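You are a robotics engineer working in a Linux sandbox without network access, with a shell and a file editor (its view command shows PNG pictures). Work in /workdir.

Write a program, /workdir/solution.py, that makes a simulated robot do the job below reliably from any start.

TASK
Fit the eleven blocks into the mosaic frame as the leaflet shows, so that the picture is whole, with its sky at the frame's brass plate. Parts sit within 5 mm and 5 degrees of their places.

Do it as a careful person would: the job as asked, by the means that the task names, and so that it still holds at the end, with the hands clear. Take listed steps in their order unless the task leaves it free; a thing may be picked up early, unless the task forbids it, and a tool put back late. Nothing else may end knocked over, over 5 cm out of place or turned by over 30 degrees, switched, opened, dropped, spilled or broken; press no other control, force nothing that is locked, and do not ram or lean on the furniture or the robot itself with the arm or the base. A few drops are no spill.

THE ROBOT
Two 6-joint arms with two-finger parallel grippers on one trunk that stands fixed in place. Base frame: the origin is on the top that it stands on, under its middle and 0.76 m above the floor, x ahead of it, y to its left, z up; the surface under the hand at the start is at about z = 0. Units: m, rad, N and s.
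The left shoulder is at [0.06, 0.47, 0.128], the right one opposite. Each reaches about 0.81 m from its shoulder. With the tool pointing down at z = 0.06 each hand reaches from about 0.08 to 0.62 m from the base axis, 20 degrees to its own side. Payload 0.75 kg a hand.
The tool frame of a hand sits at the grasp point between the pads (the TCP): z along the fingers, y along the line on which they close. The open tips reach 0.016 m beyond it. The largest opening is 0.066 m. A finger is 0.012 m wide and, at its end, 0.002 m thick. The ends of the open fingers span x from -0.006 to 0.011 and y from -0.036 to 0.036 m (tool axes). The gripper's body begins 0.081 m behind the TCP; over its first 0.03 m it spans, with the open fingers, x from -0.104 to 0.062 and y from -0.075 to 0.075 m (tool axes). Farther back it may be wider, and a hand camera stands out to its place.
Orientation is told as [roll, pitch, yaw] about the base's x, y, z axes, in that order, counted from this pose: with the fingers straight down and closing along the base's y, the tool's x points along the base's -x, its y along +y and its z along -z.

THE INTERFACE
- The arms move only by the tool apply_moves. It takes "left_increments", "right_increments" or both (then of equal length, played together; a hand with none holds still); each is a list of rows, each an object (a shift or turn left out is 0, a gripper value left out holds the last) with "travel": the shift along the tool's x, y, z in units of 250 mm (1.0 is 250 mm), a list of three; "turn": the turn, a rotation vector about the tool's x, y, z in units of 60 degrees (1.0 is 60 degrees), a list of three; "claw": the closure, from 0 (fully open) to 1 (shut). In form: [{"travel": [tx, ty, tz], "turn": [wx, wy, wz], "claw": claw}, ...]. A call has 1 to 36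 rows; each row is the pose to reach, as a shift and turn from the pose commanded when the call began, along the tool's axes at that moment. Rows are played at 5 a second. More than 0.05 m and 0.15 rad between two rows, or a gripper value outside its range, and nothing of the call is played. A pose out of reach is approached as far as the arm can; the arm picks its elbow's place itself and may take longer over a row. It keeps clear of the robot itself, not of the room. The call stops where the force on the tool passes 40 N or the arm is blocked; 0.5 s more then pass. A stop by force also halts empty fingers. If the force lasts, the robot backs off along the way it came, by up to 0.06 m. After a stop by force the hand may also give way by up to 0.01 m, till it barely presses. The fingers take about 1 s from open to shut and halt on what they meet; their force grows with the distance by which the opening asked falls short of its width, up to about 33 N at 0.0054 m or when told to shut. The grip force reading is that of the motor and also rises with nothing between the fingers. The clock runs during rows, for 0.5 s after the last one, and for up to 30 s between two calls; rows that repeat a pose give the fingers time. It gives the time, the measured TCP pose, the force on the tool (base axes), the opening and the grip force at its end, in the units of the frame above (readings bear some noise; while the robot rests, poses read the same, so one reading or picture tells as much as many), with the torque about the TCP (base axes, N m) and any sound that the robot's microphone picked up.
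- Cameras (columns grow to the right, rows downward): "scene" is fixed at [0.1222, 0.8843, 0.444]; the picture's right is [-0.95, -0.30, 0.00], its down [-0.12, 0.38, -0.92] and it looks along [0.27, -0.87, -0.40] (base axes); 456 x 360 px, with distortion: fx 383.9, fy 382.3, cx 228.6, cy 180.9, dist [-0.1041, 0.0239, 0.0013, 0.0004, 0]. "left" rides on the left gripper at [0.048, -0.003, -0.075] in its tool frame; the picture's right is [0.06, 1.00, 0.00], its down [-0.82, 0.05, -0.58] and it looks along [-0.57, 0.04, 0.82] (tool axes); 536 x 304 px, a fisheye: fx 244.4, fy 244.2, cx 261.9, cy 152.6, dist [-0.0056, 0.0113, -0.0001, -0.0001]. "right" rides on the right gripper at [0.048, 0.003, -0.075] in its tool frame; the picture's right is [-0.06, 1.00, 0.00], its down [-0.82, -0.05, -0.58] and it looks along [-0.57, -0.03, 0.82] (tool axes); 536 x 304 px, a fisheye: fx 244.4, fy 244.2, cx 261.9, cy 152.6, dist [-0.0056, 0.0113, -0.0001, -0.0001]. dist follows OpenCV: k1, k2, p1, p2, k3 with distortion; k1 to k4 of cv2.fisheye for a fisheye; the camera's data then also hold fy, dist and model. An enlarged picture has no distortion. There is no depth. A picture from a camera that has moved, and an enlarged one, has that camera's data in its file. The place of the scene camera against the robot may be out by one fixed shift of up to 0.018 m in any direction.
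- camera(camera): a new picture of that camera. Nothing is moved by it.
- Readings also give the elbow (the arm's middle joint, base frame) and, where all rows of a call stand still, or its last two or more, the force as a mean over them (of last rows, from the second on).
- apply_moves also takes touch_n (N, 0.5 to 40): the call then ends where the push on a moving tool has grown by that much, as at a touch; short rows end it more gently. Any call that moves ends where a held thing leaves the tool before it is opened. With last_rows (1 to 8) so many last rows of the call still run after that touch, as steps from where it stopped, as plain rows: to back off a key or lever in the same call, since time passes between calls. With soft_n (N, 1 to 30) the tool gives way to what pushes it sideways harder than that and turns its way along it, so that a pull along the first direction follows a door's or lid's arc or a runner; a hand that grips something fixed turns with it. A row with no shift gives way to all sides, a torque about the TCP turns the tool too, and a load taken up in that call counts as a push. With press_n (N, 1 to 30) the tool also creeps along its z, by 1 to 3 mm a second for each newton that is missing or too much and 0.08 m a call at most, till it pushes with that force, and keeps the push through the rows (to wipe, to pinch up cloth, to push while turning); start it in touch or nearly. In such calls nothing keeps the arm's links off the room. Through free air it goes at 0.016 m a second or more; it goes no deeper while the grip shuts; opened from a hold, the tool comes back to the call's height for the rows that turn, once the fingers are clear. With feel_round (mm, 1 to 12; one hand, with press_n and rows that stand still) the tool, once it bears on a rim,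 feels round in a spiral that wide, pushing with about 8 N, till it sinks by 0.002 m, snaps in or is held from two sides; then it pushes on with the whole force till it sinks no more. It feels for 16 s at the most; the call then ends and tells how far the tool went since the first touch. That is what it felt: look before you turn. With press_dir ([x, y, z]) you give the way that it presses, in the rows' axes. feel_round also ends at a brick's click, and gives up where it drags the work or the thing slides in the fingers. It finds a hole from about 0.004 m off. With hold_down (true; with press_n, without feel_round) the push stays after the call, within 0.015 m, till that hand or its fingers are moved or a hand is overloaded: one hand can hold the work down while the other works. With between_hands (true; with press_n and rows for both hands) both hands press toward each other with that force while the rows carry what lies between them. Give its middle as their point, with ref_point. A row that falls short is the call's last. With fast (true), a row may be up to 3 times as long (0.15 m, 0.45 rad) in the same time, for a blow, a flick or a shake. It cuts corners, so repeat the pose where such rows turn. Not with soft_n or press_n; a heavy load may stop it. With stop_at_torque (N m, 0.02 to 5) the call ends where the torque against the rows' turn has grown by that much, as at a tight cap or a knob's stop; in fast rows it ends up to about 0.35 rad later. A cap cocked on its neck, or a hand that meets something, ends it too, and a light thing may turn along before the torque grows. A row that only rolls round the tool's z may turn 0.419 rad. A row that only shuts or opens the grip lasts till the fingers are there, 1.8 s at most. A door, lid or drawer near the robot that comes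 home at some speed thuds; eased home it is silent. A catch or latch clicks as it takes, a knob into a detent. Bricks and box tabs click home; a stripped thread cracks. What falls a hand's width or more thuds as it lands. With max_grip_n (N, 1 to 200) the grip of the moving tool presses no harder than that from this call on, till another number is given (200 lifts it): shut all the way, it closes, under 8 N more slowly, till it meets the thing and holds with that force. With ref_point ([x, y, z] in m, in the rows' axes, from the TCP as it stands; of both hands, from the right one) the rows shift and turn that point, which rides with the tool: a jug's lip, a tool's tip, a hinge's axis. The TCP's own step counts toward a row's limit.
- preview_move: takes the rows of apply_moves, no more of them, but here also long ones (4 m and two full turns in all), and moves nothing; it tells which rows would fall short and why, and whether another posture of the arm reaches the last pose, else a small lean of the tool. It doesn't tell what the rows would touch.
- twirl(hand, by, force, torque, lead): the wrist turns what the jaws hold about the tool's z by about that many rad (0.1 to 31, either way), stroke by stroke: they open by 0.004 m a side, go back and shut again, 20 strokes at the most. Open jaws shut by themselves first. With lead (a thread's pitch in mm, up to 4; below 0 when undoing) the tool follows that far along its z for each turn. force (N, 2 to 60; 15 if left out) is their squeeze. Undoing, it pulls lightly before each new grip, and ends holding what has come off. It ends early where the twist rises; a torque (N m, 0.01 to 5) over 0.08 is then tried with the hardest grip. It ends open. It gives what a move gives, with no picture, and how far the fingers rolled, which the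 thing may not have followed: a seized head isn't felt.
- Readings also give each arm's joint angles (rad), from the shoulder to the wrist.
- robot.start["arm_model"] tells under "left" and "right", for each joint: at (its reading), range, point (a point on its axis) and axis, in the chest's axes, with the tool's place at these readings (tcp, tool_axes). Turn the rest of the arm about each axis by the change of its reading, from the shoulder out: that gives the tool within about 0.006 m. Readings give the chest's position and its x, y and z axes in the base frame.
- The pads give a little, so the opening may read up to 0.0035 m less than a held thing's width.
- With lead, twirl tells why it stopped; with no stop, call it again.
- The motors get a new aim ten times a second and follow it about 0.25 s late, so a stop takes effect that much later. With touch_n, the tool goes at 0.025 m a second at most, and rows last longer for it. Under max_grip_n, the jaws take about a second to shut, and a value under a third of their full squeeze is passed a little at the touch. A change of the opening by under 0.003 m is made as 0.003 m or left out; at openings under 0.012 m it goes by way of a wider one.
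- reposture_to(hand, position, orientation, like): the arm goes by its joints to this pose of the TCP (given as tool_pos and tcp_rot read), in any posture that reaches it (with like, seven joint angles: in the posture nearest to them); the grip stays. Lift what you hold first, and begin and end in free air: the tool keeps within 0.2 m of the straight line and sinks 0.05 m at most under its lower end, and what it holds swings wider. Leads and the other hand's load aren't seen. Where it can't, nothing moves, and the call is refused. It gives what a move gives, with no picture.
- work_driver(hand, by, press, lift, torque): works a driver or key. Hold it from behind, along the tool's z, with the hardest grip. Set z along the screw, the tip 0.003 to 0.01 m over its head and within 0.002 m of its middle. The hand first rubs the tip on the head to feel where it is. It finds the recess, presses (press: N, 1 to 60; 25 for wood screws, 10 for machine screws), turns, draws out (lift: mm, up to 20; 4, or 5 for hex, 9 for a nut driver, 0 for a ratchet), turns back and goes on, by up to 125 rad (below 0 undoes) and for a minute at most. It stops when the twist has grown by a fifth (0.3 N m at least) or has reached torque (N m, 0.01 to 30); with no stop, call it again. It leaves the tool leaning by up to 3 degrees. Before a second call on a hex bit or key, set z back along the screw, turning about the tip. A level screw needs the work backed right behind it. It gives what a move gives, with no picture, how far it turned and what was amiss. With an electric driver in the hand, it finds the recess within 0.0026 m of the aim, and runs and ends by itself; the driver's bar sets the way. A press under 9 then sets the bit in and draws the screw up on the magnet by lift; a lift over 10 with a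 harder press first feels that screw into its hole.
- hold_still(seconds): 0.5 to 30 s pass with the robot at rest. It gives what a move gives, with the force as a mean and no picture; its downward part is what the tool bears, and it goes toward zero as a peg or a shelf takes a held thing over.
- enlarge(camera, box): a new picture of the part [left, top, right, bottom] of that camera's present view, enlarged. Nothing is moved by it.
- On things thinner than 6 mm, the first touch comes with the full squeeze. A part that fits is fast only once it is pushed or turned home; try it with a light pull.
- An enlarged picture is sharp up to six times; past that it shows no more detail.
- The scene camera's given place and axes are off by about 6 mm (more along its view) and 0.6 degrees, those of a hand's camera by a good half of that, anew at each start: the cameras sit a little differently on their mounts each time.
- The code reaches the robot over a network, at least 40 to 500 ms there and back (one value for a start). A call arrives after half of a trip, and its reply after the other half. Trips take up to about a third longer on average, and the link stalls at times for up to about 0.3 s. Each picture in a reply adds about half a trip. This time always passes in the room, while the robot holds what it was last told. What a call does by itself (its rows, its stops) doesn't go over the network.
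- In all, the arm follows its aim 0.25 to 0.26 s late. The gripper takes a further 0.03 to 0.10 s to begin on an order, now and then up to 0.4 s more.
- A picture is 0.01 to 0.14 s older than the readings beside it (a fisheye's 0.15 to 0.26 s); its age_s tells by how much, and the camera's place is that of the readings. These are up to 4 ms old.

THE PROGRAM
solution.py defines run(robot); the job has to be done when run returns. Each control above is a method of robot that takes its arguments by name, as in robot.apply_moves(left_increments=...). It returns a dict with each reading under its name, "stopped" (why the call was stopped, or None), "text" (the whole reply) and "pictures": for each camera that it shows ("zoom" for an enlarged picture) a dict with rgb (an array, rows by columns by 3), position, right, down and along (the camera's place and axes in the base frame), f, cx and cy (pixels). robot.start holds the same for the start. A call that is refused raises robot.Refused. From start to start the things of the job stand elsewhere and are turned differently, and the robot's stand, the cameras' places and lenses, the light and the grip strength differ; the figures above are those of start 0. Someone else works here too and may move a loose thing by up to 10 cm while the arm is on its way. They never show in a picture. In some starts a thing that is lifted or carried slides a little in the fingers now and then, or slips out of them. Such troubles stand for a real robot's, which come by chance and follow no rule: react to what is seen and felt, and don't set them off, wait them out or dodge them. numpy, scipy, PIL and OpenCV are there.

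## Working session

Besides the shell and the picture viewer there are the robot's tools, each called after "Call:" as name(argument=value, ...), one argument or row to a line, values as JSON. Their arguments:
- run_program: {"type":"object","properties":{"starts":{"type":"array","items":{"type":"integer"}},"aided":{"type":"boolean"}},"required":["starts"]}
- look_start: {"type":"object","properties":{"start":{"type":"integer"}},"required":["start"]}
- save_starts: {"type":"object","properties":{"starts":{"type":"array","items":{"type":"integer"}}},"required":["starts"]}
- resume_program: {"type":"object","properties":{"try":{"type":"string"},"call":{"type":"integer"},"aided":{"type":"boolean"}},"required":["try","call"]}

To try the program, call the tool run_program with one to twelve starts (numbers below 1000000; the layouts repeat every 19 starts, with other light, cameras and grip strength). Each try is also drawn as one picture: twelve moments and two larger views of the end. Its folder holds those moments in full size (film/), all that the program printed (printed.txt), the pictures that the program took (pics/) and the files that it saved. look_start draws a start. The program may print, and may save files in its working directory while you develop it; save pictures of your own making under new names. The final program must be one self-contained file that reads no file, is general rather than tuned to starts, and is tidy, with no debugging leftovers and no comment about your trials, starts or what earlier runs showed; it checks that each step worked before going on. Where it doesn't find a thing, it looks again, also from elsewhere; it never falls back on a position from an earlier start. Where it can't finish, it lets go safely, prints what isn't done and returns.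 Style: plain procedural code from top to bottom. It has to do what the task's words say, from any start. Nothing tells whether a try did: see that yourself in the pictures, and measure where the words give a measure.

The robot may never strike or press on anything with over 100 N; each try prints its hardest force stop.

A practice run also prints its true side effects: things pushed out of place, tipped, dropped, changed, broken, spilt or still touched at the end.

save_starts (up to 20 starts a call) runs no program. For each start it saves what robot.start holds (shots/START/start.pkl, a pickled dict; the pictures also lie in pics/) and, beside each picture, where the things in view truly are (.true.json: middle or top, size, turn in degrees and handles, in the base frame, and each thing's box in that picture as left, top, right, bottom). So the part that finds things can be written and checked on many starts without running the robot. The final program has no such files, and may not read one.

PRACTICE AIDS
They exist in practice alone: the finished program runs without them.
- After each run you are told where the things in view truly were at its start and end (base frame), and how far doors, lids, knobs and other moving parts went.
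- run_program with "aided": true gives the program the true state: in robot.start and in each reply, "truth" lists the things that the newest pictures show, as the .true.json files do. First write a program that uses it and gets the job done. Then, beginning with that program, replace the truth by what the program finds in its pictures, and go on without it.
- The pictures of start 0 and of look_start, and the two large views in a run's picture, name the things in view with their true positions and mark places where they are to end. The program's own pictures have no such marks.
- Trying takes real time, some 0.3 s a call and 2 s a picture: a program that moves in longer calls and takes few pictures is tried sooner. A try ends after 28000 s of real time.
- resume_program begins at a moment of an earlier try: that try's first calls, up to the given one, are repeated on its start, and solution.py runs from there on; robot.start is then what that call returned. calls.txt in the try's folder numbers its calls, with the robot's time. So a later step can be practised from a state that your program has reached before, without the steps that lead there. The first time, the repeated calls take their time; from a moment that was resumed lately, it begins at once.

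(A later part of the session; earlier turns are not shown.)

View /workdir/v/a.png

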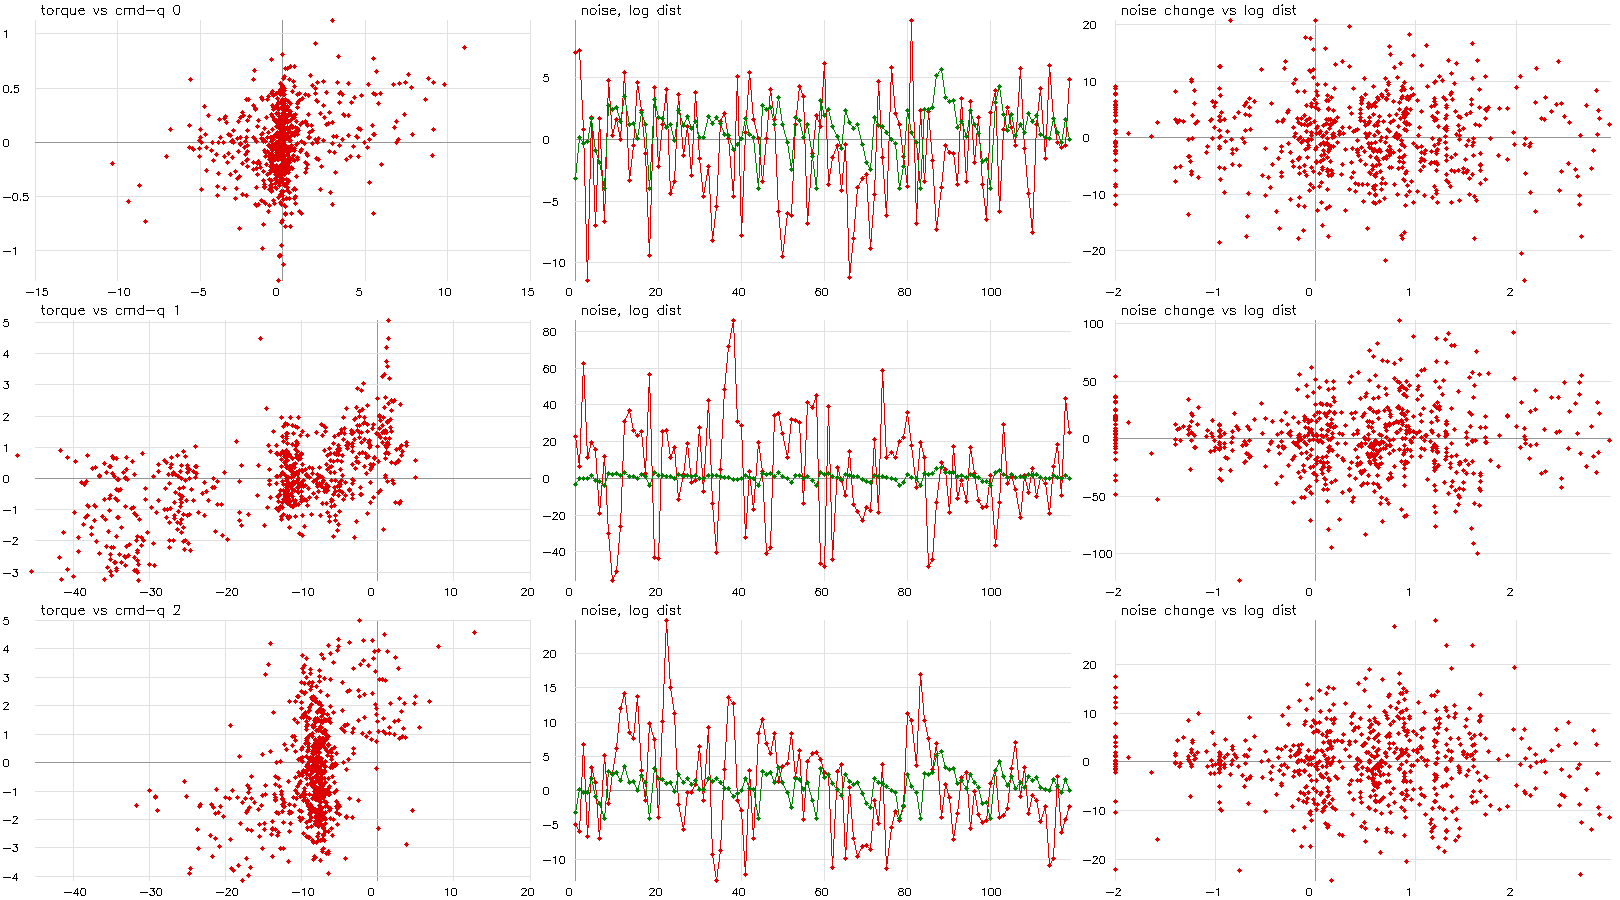

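```bash
cd /workdir && ls && wc -l src/* && cat build.sh
```

```text
build.sh
dev
pics
runs
shots
solution.py
src
start0
v
   22 src/0_debug.py
  131 src/a_geometry.py
  163 src/b_models.py
  272 src/c_vision.py
  369 src/d_arm.py
  166 src/e_look.py
  120 src/f_plan.py
  224 src/g_task.py
 1467 total
#!/bin/bash
# build.sh [final]: joins src/ into solution.py
cd /workdir
python - "$1" <<'PY'
import glob,sys,re
final=sys.argv[1]=='final'
parts=[open(f).read().rstrip('\n') for f in sorted(glob.glob('src/[a-z]_*.py'))]
text='\n\n\n'.join(parts)+'\n'
if final:
    text=''.join(l for l in text.splitlines(True) if not l.rstrip().endswith('#D'))
else:
    text+='\n\n'+open('src/0_debug.py').read()
open('solution.py','w').write(text)
compile(text,'solution.py','exec');print(len(text.splitlines()),'lines')
PY
```

```bash
cd /workdir && cat src/0_debug.py src/a_geometry.py src/b_models.py
```

```text
import pickle, time  #D
def mm(v): return "[" + " ".join("%.1f" % (1000 * a) for a in np.ravel(v)) + "]"  #D
def say(job, *words):  #D
    if not hasattr(job, "log"): return print(*words)  #D
    with open("say.txt", "a") as out: print("%d %.0fs" % (job.calls, job.reply["t"]), *words, file=out)  #D
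    if words[0] in ("SETBACK", "END") and tuple(map(str, words)) != getattr(job, "said", None): job.said = tuple(map(str, words)); print(job.calls, *words)  #D
def debug(job):  #D
    job.log, job.calls, job.reply, robot = [], 0, job.robot.start, job.robot  #D
    last = [robot.start]  #D
    class Spy:  #D
        start, Refused = robot.start, getattr(robot, "Refused", Exception)  #D
        def __getattr__(self, name):  #D
            def call(**args):  #D
                last[0] = getattr(robot, name)(**args); return last[0]  #D
            return call  #D
    job.robot = Spy()  #D
    job.truth = lambda: {t["name"]: t for t in last[0].get("truth", [])}  #D
    def off(key, place):  #D
        t, f = job.truth().get(NAMES[key] + " mosaic block"), {t["name"]: t for t in robot.start.get("truth", [])}.get("mosaic frame")  #D
        if not t or not f or place is None: return "-"  #D
        return mm(carry(place, [0, 0, -0.01]) - t["centre"] + [*f["centre"][:2], 0]) + " yaw %.1f tilt %.1f/%s" % (np.degrees(wrapped(yaw_of(place) - np.radians(t["yaw"]))), np.degrees(tilt_of(place)), t["tilt"])  #D
    job.off = off  #D
"""Fit the eleven blocks of the mosaic into its frame.

Poses are 4 x 4 matrices in metres. The room's axes lie on the table under the
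frame's middle, x away from the robot and z up. The mosaic's axes have the same
origin, x to the picture's right (east) and y toward its sky (north). A block's
axes are the mosaic's, moved to the middle of the block's top face.
"""
from types import SimpleNamespace

import cv2
import numpy as np
from scipy.optimize import minimize
from scipy.spatial.transform import Rotation

# ---------------------------------------------------------------- the mosaic

TILING = np.array([list(row) for row in (
    "SShmckk",
    "SShmcck",
    "TNNmPPk",
    "TTNZPPB",
    "TNNZZPB",
    "LLLLZBB")])
# In the order of the leaflet's steps.
NAMES = {"S": "square", "h": "short", "m": "middling", "c": "corner", "T": "tee", "k": "hook",
         "N": "notched", "P": "thick", "Z": "zigzag", "L": "long", "B": "boot"}
MM = 0.001
CELL = 28 * MM
INSET = 0.5 * MM
THICK = 20 * MM
BOARD_Z = 9 * MM
FLOOR_Z = 21 * MM
RIM_Z = 31 * MM
SEAT_Z = FLOOR_Z + THICK


def rot(vector):
    return cv2.Rodrigues(np.asarray(vector, float))[0]


def rotvec(matrix):
    return Rotation.from_matrix(matrix[:3, :3]).as_rotvec()


def pose(place=(0, 0, 0), turn=(0, 0, 0)):
    """A pose from a place and a rotation vector or matrix."""
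    result = np.eye(4)
    result[:3, :3] = turn if np.ndim(turn) == 2 else rot(turn)
    result[:3, 3] = place
    return result


def inv(frame):
    return pose(-frame[:3, :3].T @ frame[:3, 3], frame[:3, :3].T)


def carry(frame, points):
    return np.asarray(points) @ frame[:3, :3].T + frame[:3, 3]


def shifted(frame, shift):
    return pose(shift) @ frame


def nudged(frame, step):
    """The pose after a shift and a turn about its own origin, both along the outer axes."""
    return pose(frame[:3, 3] + step[:3], rot(step[3:]) @ frame[:3, :3])


def gap(start, end):
    """The step that nudges one pose onto another."""
    return np.r_[end[:3, 3] - start[:3, 3], rotvec(end[:3, :3] @ start[:3, :3].T)]


def yaw_of(frame):
    return np.arctan2(frame[1, 0] - frame[0, 1], frame[0, 0] + frame[1, 1])


def tilt_of(frame):
    return np.arccos(np.clip(frame[2, 2], -1, 1))


def at_height(points, z):
    return np.c_[points, np.full(len(points), z)]


def home(key):
    """The block's place in the mosaic's axes."""
    rows, columns = np.nonzero(TILING == key)
    return pose([((columns.min() + columns.max()) / 2 - 3) * CELL,
                 (2.5 - (rows.min() + rows.max()) / 2) * CELL, SEAT_Z])


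def cells(key):
    """The middles of the block's cells in its own axes."""
    rows, columns = np.nonzero(TILING == key)
    return np.c_[columns - 3, 2.5 - rows] * CELL - home(key)[:2, 3]


def outline(key, inset=INSET):
    """The block's corners, anticlockwise, in its own axes."""
    filled, following = np.pad(TILING == key, 1), {}
    for r, c in zip(*np.nonzero(filled)):
        for beside, start, end in (((r - 1, c), (c, r - 1), (c - 1, r - 1)), ((r + 1, c), (c - 1, r), (c, r)),
                                   ((r, c - 1), (c - 1, r - 1), (c - 1, r)), ((r, c + 1), (c, r), (c, r - 1))):
            if not filled[beside]:
                following[start] = end
    path = [min(following)]
    while following[path[-1]] != path[0]:
        path.append(following[path[-1]])
    path = (np.array(path) - [3.5, 3]) * [1, -1]
    before, after = path - np.roll(path, 1, 0), np.roll(path, -1, 0) - path
    inward = (before + after)[:, ::-1] * [-1, 1]
    return (path * CELL + inset * inward - home(key)[:2, 3])[(before * after).sum(1) == 0]


def walk(polygon, step):
    """Evenly spaced points round a polygon, and its direction at each."""
    sides = np.roll(polygon, -1, 0) - polygon
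    lengths = np.linalg.norm(sides, axis=1)
    ends = np.r_[0, np.cumsum(lengths)]
    along = np.arange(step / 2, ends[-1], step)
    side = np.searchsorted(ends, along) - 1
    ways = sides[side] / lengths[side, None]
    return polygon[side] + ways * (along - ends[side])[:, None], ways


def rectangle(x0, x1, y0, y1):
    return np.array([[x0, y0], [x1, y0], [x1, y1], [x0, y1]], float)


# ---------------------------------------------------------------- what things look like

WOOD, SIDE, CLOTH = (205, 165, 110), (110, 82, 48), (150, 172, 160)
FLOOR, RIM, WALL, BRASS = (195, 155, 100), (105, 68, 50), (70, 42, 22), (160, 120, 30)
PRINT, BORDER, FOOT, PLATE = range(4)
RASTER = 6  # pixels per millimetre


def disc(x, y, radius):
    angles = np.linspace(0, 2 * np.pi, 72, endpoint=False)
    return np.c_[x + radius * np.cos(angles), y + radius * np.sin(angles)]


def strip(x0, y0, x1, y1, half, pointed=False):
    """A bar between two points, or a leaf if it is pointed."""
    t = np.linspace(0, 1, 21)[:, None]
    way = np.array([x1 - x0, y1 - y0])
    side = half * np.array([way[1], -way[0]]) / np.hypot(*way)
    if pointed:
        side = side * np.sin(np.pi * (0.0001 + 0.9998 * t) ** 0.84)
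    spine = [x0, y0] + t * way
    return np.vstack([spine + side, (spine - side)[::-1]])


def hill(level, swell, crest, period):
    x = np.linspace(0, 196, 99)
    return np.vstack([np.c_[x, level - swell * np.cos(2 * np.pi * (x - crest) / period)], [[196, 168], [0, 168]]])


def flower(x, y, spread, petal, eye, count, colour, eye_colour):
    petals = [(disc(x + spread * np.sin(a), y - spread * np.cos(a), petal), colour)
              for a in np.arange(count) * 2 * np.pi / count]
    return petals + [(disc(x, y, spread), colour), (disc(x, y, eye), eye_colour)]


def picture_shapes():
    """The leaflet's picture as coloured polygons, in millimetres from its top left corner."""
    yellow, orange, white, pink, dark = (240, 205, 50), (230, 145, 25), (238, 235, 225), (225, 110, 160), (35, 90, 42)
    shapes = [(hill(117.6, 0, 0, 1), (180, 205, 228)), (hill(120.96, 5.87, 97.9, 151.1), (140, 180, 85)),
              (hill(144.43, 4.21, 27.7, 108.6), (75, 145, 65))]
    shapes += [(strip(29.38, 38.57, 29.38 + 31.72 * np.cos(a), 38.57 + 31.72 * np.sin(a), 3.09, True), yellow)
               for a in np.arange(12) * np.pi / 6] + [(disc(29.38, 38.57, 14.74), orange)]
    branch = (84.3, 17.45, 121.41, 26.86, 160.55, 28.54, 196, 16.94)
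    shapes += [(strip(*branch[i:i + 4], 1.2), (105, 70, 40)) for i in (0, 2, 4)]
    shapes += [(strip(*leaf, 5.57, True), (45, 120, 50)) for leaf in (
        (86.02, 17.69, 60.91, 15.43), (107.71, 23.61, 89.69, 41.5), (123.63, 26.87, 114.58, 2.74),
        (156.84, 28.45, 143.97, 6.48), (176.41, 23.65, 182.94, 48.14))]
    for i, (x, y) in enumerate((
            (151.81, 50.21), (160.43, 39.39), (142.22, 43.35), (164.59, 52.47), (170.02, 69.84), (145.03, 68.22),
            (136.58, 59.26), (154.8, 62.22), (131.1, 71.28), (158.67, 73.42), (146.29, 81.18))):
        shapes += [(disc(x, y, 6.5), (140, 25, 45) if i in (0, 1, 10) else (205, 30, 35)),
                   (disc(x - 2.13, y - 2.17, 1.47), (240, 160, 145))]
    shapes += [(strip(70.54, 92, 74.53, 126.18, 1.5), dark), (strip(74.53, 126.18, 68.59, 168, 1.5), dark),
               (strip(71.37, 151.04, 37.51, 131.56, 8.6, True), dark),
               (strip(72.7, 142.71, 108.11, 126.34, 8.6, True), dark)]
    shapes += flower(70.56, 89.03, 18.26, 11.76, 8.94, 5, (45, 70, 165), yellow)
    shapes += flower(19.62, 117.73, 7.36, 4.73, 3.64, 5, pink, white)
    shapes += flower(174.45, 127.71, 7.36, 4.73, 3.64, 5, pink, white)
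    shapes += flower(133.19, 141.11, 8.52, 5.58, 4.14, 6, white, orange)
    return shapes + [(rectangle(*band), (150, 35, 45)) for band in (
        (-5, 5.75, -5, 175), (190.4, 200, -5, 175), (-5, 200, -5, 5.75), (-5, 200, 162.35, 175))]


def paint(shapes):
    v = np.arange(168 * RASTER) / RASTER
    sky = np.stack([np.interp(v, [0, 60, 118], c) for c in ((110, 180, 220), (160, 200, 222), (210, 220, 210))], -1)
    image = np.repeat(sky[:, None], 196 * RASTER, 1).astype(np.uint8)
    for polygon, colour in shapes:
        cv2.fillPoly(image, [np.int32(polygon * RASTER * 16)], colour, cv2.LINE_8, 4)
    return image.astype(np.float32)


def printed(image, points):
    """The picture's colour at points in the mosaic's axes."""
    u, v = points[..., 0] / MM + 98, 84 - points[..., 1] / MM
    return image[np.clip(v * RASTER + 0.5, 0, image.shape[0] - 1).astype(int),
                 np.clip(u * RASTER + 0.5, 0, image.shape[1] - 1).astype(int)]


def edges(points, ways, left, right, group, facing=(-99, 99), grain=(0, 1)):
    """Edge points, one to a row, with the step of colour from their left to their right.

    An edge counts only while the wall on its right faces the camera by the given
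    slopes, and while the search compares colours the given distances apart.
    """
    left, right = np.asarray(left, float), np.asarray(right, float)
    step = (right - left) / ((right + left) / 2 + 40)
    step = step / (np.linalg.norm(step, axis=-1, keepdims=True) + 1e-9)
    columns = (points, ways, step, [group], facing, grain)
    return np.hstack([np.broadcast_to(c, (len(points), np.shape(c)[-1])) for c in columns])


def ring(polygon, z, step, *args, **kwargs):
    points, ways = walk(polygon, step)
    return edges(at_height(points, z), at_height(ways, 0), *args, **kwargs)


def block_edges(image, shapes):
    """For each block, the edges of its print, of its top's border and of its foot."""
    points, ways = (np.vstack(part) for part in zip(*(walk(polygon, 1.0) for polygon, _ in shapes)))
    points, ways = (points - [98, 84]) * [MM, -MM], ways * [1, -1]
    right = ways[:, ::-1] * [MM, -MM]
    inner, outer = printed(image, points - 0.35 * right), printed(image, points + 0.35 * right)
    clean = np.abs(inner - outer).sum(1) > 60
    for along in (-0.5 * MM, 0, 0.5 * MM):
        clean &= np.abs(printed(image, points - right + along * ways) - inner).sum(1) < 15
        clean &= np.abs(printed(image, points + right + along * ways) - outer).sum(1) < 15
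    models = {}
    for key in NAMES:
        middle, body = home(key)[:2, 3], np.float32(outline(key, 2 * MM) / MM)
        own = [i for i in np.nonzero(clean)[0]
               if cv2.pointPolygonTest(body, tuple((points[i] - middle) / MM), False) > 0]
        parts = [edges(at_height(points[own] - middle, 0), at_height(ways[own], 0), inner[own], outer[own], PRINT)]
        fine = 0.9 * MM
        for inset, beyond, facing, grain in ((1.07, WOOD, (-99, 99), (0, fine)), (0.8, SIDE, (0.1, 99), (fine, 1)),
                                             (0.7, CLOTH, (-99, 0.1), (fine, 1))):
            border, border_ways = walk(outline(key, inset * MM), MM)
            within = printed(image, border + middle + border_ways[:, ::-1] * [-MM, MM])
            parts.append(edges(at_height(border, 0), at_height(border_ways, 0), within, beyond, BORDER, facing, grain))
        models[key] = np.vstack(parts + [ring(outline(key), -THICK, 2 * MM, SIDE, CLOTH, FOOT, (0.15, 99))])
    return models


def frame_edges():
    """The frame's edges in the mosaic's axes."""
    def box(x, y):
        return rectangle(-x, x, -y, y) * MM
    outside, step = (170, 165, 130), 2 * MM
    parts = [ring(box(112.5, 98.4), RIM_Z, step, RIM, outside, BORDER, (-99, -0.02)),
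             ring(box(112.5, 98.5), RIM_Z, step, RIM, WALL, BORDER, (0.1, 99), (0, 2 * MM)),
             ring(box(98.3, 84.5), RIM_Z, step, FLOOR, RIM, BORDER, (0.03, 99)),
             ring(box(98.75, 84.75), RIM_Z, step, WALL, RIM, BORDER, (-99, -0.1), (0, 2 * MM)),
             ring(box(98.1, 84.05), RIM_Z - 9 * MM, step, FLOOR, WALL, FOOT, (-99, -0.1)),
             ring(box(112.5, 98.4), RIM_Z - 17 * MM, step, WALL, outside, FOOT, (0.1, 99), (2 * MM, 1))]
    return np.vstack(parts + [ring(rectangle(x, x + 40.9, 87.8, 96) * MM, RIM_Z + 0.5 * MM, step, BRASS, RIM, PLATE)
                              for x in (-50, 9.1)])


def finger_edges(width):
    """The fingers' outline in the tool's axes."""
    parts = []
    for side in (1, -1):
        for start, end in (((7.6, -0.1, 16.4), (-0.3, -0.1, 16.5)), ((-2, 0.1, 14.5), (-10.25, 2.4, -8.5)),
                           ((13.64, 12.84, -8.6), (8.84, 2.28, 15.4))):
            points = (np.linspace(start, end, 24) * MM + [0, width / 2, 0]) * [1, side, 1]
            way = (points[-1] - points[0]) * side
            parts.append(edges(points, way / np.linalg.norm(way), (40, 40, 40), (170, 150, 120), BORDER))
    return np.vstack(parts)


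def finger_hulls(width):
    """Points round each finger in the tool's axes."""
    corners = np.array([(x, y, z) for z, xs, ys in ((16.5, (-1.3, 8.7), (0, 2)), (-30, (-18, 19), (3, 22)),
                                                    (-50, (-24, 27), (4, 28))) for x in xs for y in ys]) * MM
    return [(corners + [0, width / 2, 0]) * [1, side, 1] for side in (1, -1)]


SHAPES = picture_shapes()
PICTURE = paint(SHAPES)
EDGES = dict(block_edges(PICTURE, SHAPES), frame=frame_edges())
CELLS = {key: cells(key) for key in NAMES}
```

```bash
cd /workdir && cat src/c_vision.py
```

```text
# ---------------------------------------------------------------- finding things in a picture

FREE = np.array([0.02, 0.02, 0.02, 0.3, 0.3, 0.3])
FIXED = np.full(6, 1e-6)


def new_view(picture, camera):
    image = picture["rgb"].astype(np.float32)
    return SimpleNamespace(image=image, blurred={0: image}, f=picture["f"], camera=camera,
                           centre=np.array([picture["cx"], picture["cy"]]),
                           hidden=np.zeros(image.shape[:2], np.uint8))


def project(view, seen):
    """Pixels of points given in the camera's axes."""
    return seen[..., :2] / np.maximum(seen[..., 2:], 0.005) * view.f + view.centre


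def hide_fingers(view, mount, width):
    for hull in finger_hulls(width):
        cv2.fillPoly(view.hidden, [cv2.convexHull(np.int32(project(view, carry(inv(mount), hull))))], 1)
    view.hidden = cv2.dilate(view.hidden, np.ones((7, 7), np.uint8))


def in_sight(view, pixels):
    height, width = view.hidden.shape
    u, v = np.clip(pixels[..., 0], 0, width - 1).astype(int), np.clip(pixels[..., 1], 0, height - 1).astype(int)
    return (u > 3) & (v > 3) & (u < width - 4) & (v < height - 4) & (view.hidden[v, u] == 0)


def behind(eye, points, key, place):
    """Which of the points the block hides from the eye."""
    eye, points = carry(inv(place), eye), carry(inv(place), points)
    hidden = np.zeros(len(points), bool)
    for z in (0, -0.008, -0.016):
        spots = eye[:2] + (points[:, :2] - eye[:2]) * ((z - eye[2]) / (points[:, 2:] - eye[2] - 1e-9))
        inside = (np.abs(spots[:, None] - CELLS[key]).max(2) < CELL / 2 + 0.5 * MM).any(1)
        hidden |= inside & (points[:, 2] < z - 0.003)
    return hidden


def match_edges(view, camera, place, model, reach, others):
    """Look across each visible edge of the model, up to reach pixels, for its step of colour."""
    relative = inv(camera) @ place
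    span = max(2.0, reach / 3)
    model = model[::int(np.clip(reach / 3, 1, 3))]
    points, ways = model[:, :3], model[:, 3:6]
    seen, sight = carry(relative, points), inv(relative)[:3, 3] - points
    facing = (sight[:, 0] * ways[:, 1] - sight[:, 1] * ways[:, 0]) / (sight[:, 2] + 1e-9)
    pixels = project(view, seen)
    along = project(view, carry(relative, points + 1e-4 * ways)) - pixels
    along /= np.linalg.norm(along, axis=1, keepdims=True) + 1e-12
    grain = np.maximum(span * seen[:, 2] / view.f, 1e-5)
    due = (facing > model[:, 10]) & (facing <= model[:, 11]) & (grain > model[:, 12]) & (grain <= model[:, 13])
    use = np.nonzero(due & (seen[:, 2] > 0.02) & in_sight(view, pixels))[0]
    for key, other in others.items():
        use = use[~behind(camera[:3, 3], carry(place, points[use]), key, other)]
    found = SimpleNamespace(points=points[use], group=model[use, 9], share=len(use) / max(due.sum(), 1),
                            across=along[use, ::-1] * [-1, 1], target=pixels[use], good=np.zeros(len(use), bool))
    if len(use):
        blur = int(reach / 7)
        if blur not in view.blurred:
            view.blurred[blur] = cv2.GaussianBlur(view.image, (0, 0), blur)
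        count = int(np.ceil(4 * reach / span))
        offsets = np.arange(-count - 3, count + 4) * span / 4
        line = found.target[:, None] + found.across[:, None] * offsets[:, None]
        profile = sum(cv2.remap(view.blurred[blur], np.float32(line + k * along[use, None]), None, cv2.INTER_LINEAR,
                                borderMode=cv2.BORDER_REPLICATE) for k in (-0.8, 0.8)) / 2
        change = (profile[:, 4:] - profile[:, :-4]) / ((profile[:, 4:] + profile[:, :-4]) / 2 + 40)
        wanted = (change * model[use, None, 6:9]).sum(2)
        merit = (wanted - 0.5 * np.sqrt(np.maximum((change ** 2).sum(2) - wanted ** 2, 0)))[:, 1:-1]
        merit[(wanted[:, 1:-1] < wanted[:, 2:]) | (wanted[:, 1:-1] < wanted[:, :-2])] = 0
        offsets, rows = offsets[3:-3], np.arange(len(use))
        best = np.argmax(merit * (1 - 0.5 * (offsets / reach) ** 2), 1)
        before, peak, after = (wanted[rows, best + k] for k in range(3))
        between = np.clip((after - before) / np.maximum(2 * peak - before - after, 1e-6), -1, 1)
        found.target = found.target + found.across * (offsets[best] + between * span / 8)[:, None]
        found.good = merit[rows, best] > 0.04
    return found


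def misfit(view, camera, place, found):
    """Each edge point's distance from its match in pixels, and its gradient by the point's place."""
    seen = carry(inv(camera) @ place, found.points)
    error = ((found.target - project(view, seen)) * found.across).sum(1)
    slope = np.c_[found.across, -(found.across * seen[:, :2]).sum(1) / seen[:, 2]] * view.f / seen[:, 2:]
    return error, slope @ camera[:3, :3].T


def fit(view, places, slacks, reaches, camera_slack=FIXED, models=EDGES, covers={}):
    """Move the things and the camera, each within its slack, till the edges lie on the picture's.

    Gives the camera with its doubt, the places, for each thing its support (the part of
    its visible edges that was found) and share (the part that is visible), and the agreement of all.
    """
    keys, camera, places, start = list(places), view.camera, dict(places), dict(places)
    stiffness = np.concatenate([camera_slack] + [slacks[key] for key in keys]) ** -2.0
    for reach in reaches:
        blocks = dict(covers, **{key: places[key] for key in keys if key in NAMES})
        matches = {key: match_edges(view, camera, places[key], models[key], reach,
                                    {k: blocks[k] for k in blocks if k != key}) for key in keys}
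        for scale in (reach / 2, reach / 3, reach / 4):
            normal = np.diag(stiffness)
            pull = stiffness * np.concatenate([gap(camera, view.camera)] + [gap(places[k], start[k]) for k in keys])
            for i, key in enumerate(keys):
                found = matches[key]
                error, slope = misfit(view, camera, places[key], found)
                points = carry(places[key], found.points)
                jacobian = np.c_[-slope, -np.cross(points - camera[:3, 3], slope),
                                 slope, np.cross(points - places[key][:3, 3], slope)]
                weight = found.good * np.array([1, 0.6, 0.3, 0.6])[found.group.astype(int)]
                weight = weight / (1 + (error / scale) ** 2) ** 2 / (reach / 2) ** 2
                index = np.r_[0:6, 6 * i + 6:6 * i + 12]
                normal[np.ix_(index, index)] += jacobian.T @ (jacobian * weight[:, None])
                pull[index] += jacobian.T @ (error * weight)
            steps = np.linalg.solve(normal, pull).reshape(-1, 6)
            camera = nudged(camera, steps[0])
            places = {key: nudged(places[key], step) for key, step in zip(keys, steps[1:])}
    result = SimpleNamespace(camera=camera, places=places, support={}, share={}, doubt=np.linalg.inv(normal)[:6, :6])
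    hits = []
    for key, found in matches.items():
        hit = found.good & (np.abs(misfit(view, camera, places[key], found)[0]) < max(0.8, reaches[-1] / 4))
        result.support[key] = [hit[found.group == g].sum() / (np.sum(found.group == g) + 4) for g in range(4)]
        result.share[key] = found.share
        hits += list(hit[found.group <= BORDER])
    result.agreement = sum(hits) / (len(hits) + 20)
    return result


def colour_features(image):
    """Logarithms of colour ratios and, counting less, of brightness."""
    mix = np.float32([[1, -1, 0], [0.5, 0.5, -1], [0.2, 0.2, 0.2]])
    return np.log(np.float32(image) + 30) @ mix.T


def edge_features(features):
    """The direction of the edges, without regard to which side is the brighter."""
    gx, gy = cv2.Sobel(features, -1, 1, 0) / 8, cv2.Sobel(features, -1, 0, 1) / 8
    xx, yy, xy = (gx * gx).sum(2), (gy * gy).sum(2), (gx * gy).sum(2)
    return np.dstack([xx - yy, 2 * xy]) / (xx + yy + 0.03 ** 2)[..., None]


def top_view(view, middle, size, grain):
    """The picture as seen from straight above on the level of middle, and where it is known."""
    axis = np.arange(-size, size, grain / 2) + grain / 4
    grid = np.dstack([*np.meshgrid(axis + middle[0], axis + middle[1]), np.full((len(axis),) * 2, middle[2])])
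    pixels = project(view, carry(inv(view.camera), grid))
    image = cv2.remap(cv2.GaussianBlur(view.image, (0, 0), 0.8), np.float32(pixels), None, cv2.INTER_LINEAR,
                      borderMode=cv2.BORDER_REPLICATE)
    known = in_sight(view, pixels)
    if known.any():
        image[~known] = np.median(image[known], 0)
    image = cv2.resize(image, (len(axis) // 2,) * 2, interpolation=cv2.INTER_AREA)
    return colour_features(cv2.GaussianBlur(image, (0, 0), 0.7)), known[::2, ::2][:len(image), :len(image)]


def template(key, yaw, grain):
    """A turned thing from above: its colours, its mask and its outline."""
    half = np.linalg.norm(EDGES[key][:, :2], axis=1).max() // grain + 2
    axis = (np.arange(3 * (2 * half + 1)) - 3 * half - 1) * grain / 3
    points = np.dstack(np.meshgrid(axis, axis)) @ rot([0, 0, yaw])[:2, :2]
    if key == "frame":
        beyond = (np.abs(points) - [98.5 * MM, 84.5 * MM]).max(2)
        inside, image = beyond < 14 * MM, np.float32(np.where(beyond[..., None] < 0, FLOOR, RIM))
    else:
        inside = (np.abs(points[:, :, None] - CELLS[key]).max(3) <= CELL / 2).any(2)
        image = printed(PICTURE, points + home(key)[:2, 3])
    image, inside = (cv2.GaussianBlur(np.float32(a), (0, 0), 2.2)[1::3, 1::3] for a in (image, inside))
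    return colour_features(image), np.float32(inside > 0.8), edge_features(np.dstack([inside, inside]) * 0.25)


def guesses(view, key, middle, size, count):
    """The likeliest level places of a thing within a square round middle."""
    grain = (5 if key == "frame" else 2.5) * MM
    features, known = top_view(view, middle, size, grain)
    lines = edge_features(features)
    yaws = np.arange(36) * np.pi / 18
    scores = []
    for yaw in yaws:
        colours, mask, rim = template(key, yaw, grain)
        def spread(image, kernel):
            return cv2.filter2D(image, -1, kernel, borderType=cv2.BORDER_REPLICATE)
        mask /= mask.sum()
        mean = (colours * mask[..., None]).sum((0, 1))
        colours = colours - mean
        means = spread(features, mask)
        variance = np.maximum(spread((features ** 2).sum(2), mask) - (means ** 2).sum(2), 0)
        own = ((colours ** 2).sum(2) * mask).sum()
        shared = sum(spread(features[..., c], colours[..., c] * mask) for c in range(3))
        outlined = sum(spread(lines[..., c], rim[..., c]) for c in range(2)) / np.linalg.norm(rim, axis=2).sum()
        scores.append(shared / np.sqrt(own * (variance + 0.15 * own)) + 0.7 * outlined
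                      - 0.6 * np.linalg.norm(means - mean, axis=2))
    scores = np.where(known, scores, -9)
    places = []
    for _ in range(count):
        turn, row, column = np.unravel_index(np.argmax(scores), scores.shape)
        places.append(pose(middle + np.r_[(np.array([column, row]) + 0.5) * grain - size, 0], [0, 0, yaws[turn]]))
        scores[np.arange(turn - 2, turn + 3) % 36, max(row - 3, 0):row + 4, max(column - 3, 0):column + 4] = -9
    return places


def likeness(view, camera, key, place, covers):
    """How well the colours on the block's top agree with its part of the picture, up to 1."""
    spots = (CELLS[key][:, None] + np.mgrid[-12:13:2, -12:13:2].reshape(2, -1).T * MM).reshape(-1, 2)
    points = carry(place, at_height(spots, 0))
    pixels = project(view, carry(inv(camera), points))
    use = in_sight(view, pixels)
    for other in covers:
        use &= ~behind(camera[:3, 3], points, other, covers[other])
    if use.sum() < 50:
        return 0
    seen = colour_features(cv2.remap(view.image, np.float32(pixels[None, use]), None, cv2.INTER_LINEAR)[0])
    known = colour_features(printed(PICTURE, spots[use] + home(key)[:2, 3]))
    cast = np.linalg.norm(seen.mean(0) - known.mean(0))
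    seen, known = seen - seen.mean(0), known - known.mean(0)
    return (seen * known).sum() / np.sqrt((seen ** 2).sum() * (known ** 2).sum() + 1e-6) - max(cast - 0.3, 0)


def block_score(view, result, key, covers):
    """How sure a fitted block is, up to 1; other things reach about 0.55."""
    support = result.support[key]
    alike = likeness(view, result.camera, key, result.places[key], covers)
    return (0.45 * support[PRINT] + 0.25 * support[BORDER] + 0.3 * alike) * min(1, 0.5 + result.share[key])


def track_block(view, key, place, slack=FREE, reach=0.007, covers={}):
    """Fit a block from a place that may be off by about reach; gives its place and a score up to 1."""
    pixels = reach * view.f / max(carry(inv(view.camera), place[:3, 3])[2], 0.05)
    reaches = np.r_[np.geomspace(max(pixels, 4), 3, 5), 2.5]
    result = fit(view, {key: place}, {key: slack}, reaches, covers=covers)
    place = result.places[key]
    return place, block_score(view, result, key, covers)


def find_block(view, key, middle, size, count=6):
    """The block's best place round middle, with its support."""
    best = (None, 0)
    starts = guesses(view, key, middle, size, count)
    leans = [(0, 0, 0)] + [(0.35 * np.cos(a), 0.35 * np.sin(a), 0) for a in np.arange(4) * np.pi / 2]
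    for lean in leans:
        for start in starts:
            place, support = track_block(view, key, start @ pose(turn=lean))
            if support > best[1] and 0.005 < place[2, 3] < 0.08 and tilt_of(place) < 0.9:
                best = (place, support)
            if best[1] > 0.75:
                return best
    return best


def find_frame(view, middle, size):
    """The frame's place with its brass plate to the north, or None."""
    results = [fit(view, {"frame": shifted(start, [0, 0, lift - middle[2]])}, {"frame": FREE * [1, 1, 1, 0.3, 0.3, 1]},
                   [24, 16, 12, 8, 6, 4, 3, 2.5])
               for start in guesses(view, "frame", middle, size, 4) for lift in (0, -0.015, 0.015)]
    place = max(results, key=lambda r: r.support["frame"][BORDER] * r.share["frame"]).places["frame"]
    either = [fit(view, {"frame": place @ pose(turn=[0, 0, yaw])}, {"frame": FREE}, [3, 2.5]) for yaw in (0, np.pi)]
    wrong, right = sorted(either, key=lambda r: r.support["frame"][PLATE])
    support = right.support["frame"]
    if support[BORDER] > 0.6 and right.share["frame"] > 0.5 and support[PLATE] > wrong.support["frame"][PLATE] + 0.1:
        return right.places["frame"]
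    return None


def find_mount(view, mount, width):
    """The camera's true place on the hand, from where it sees the fingers, or None."""
    for shift in sorted(np.mgrid[-1:2, -1:2, -1:2].reshape(3, -1).T * 0.006, key=np.linalg.norm):
        bare = SimpleNamespace(**dict(vars(view), camera=mount @ pose(shift), hidden=0 * view.hidden))
        result = fit(bare, {"fingers": np.eye(4)}, {"fingers": FIXED}, [24, 16, 10, 6, 4, 3, 3],
                     np.array([0.005] * 3 + [0.004] * 3), {"fingers": finger_edges(width)})
        if result.support["fingers"][BORDER] > 0.85:
            return result.camera
    return None
```

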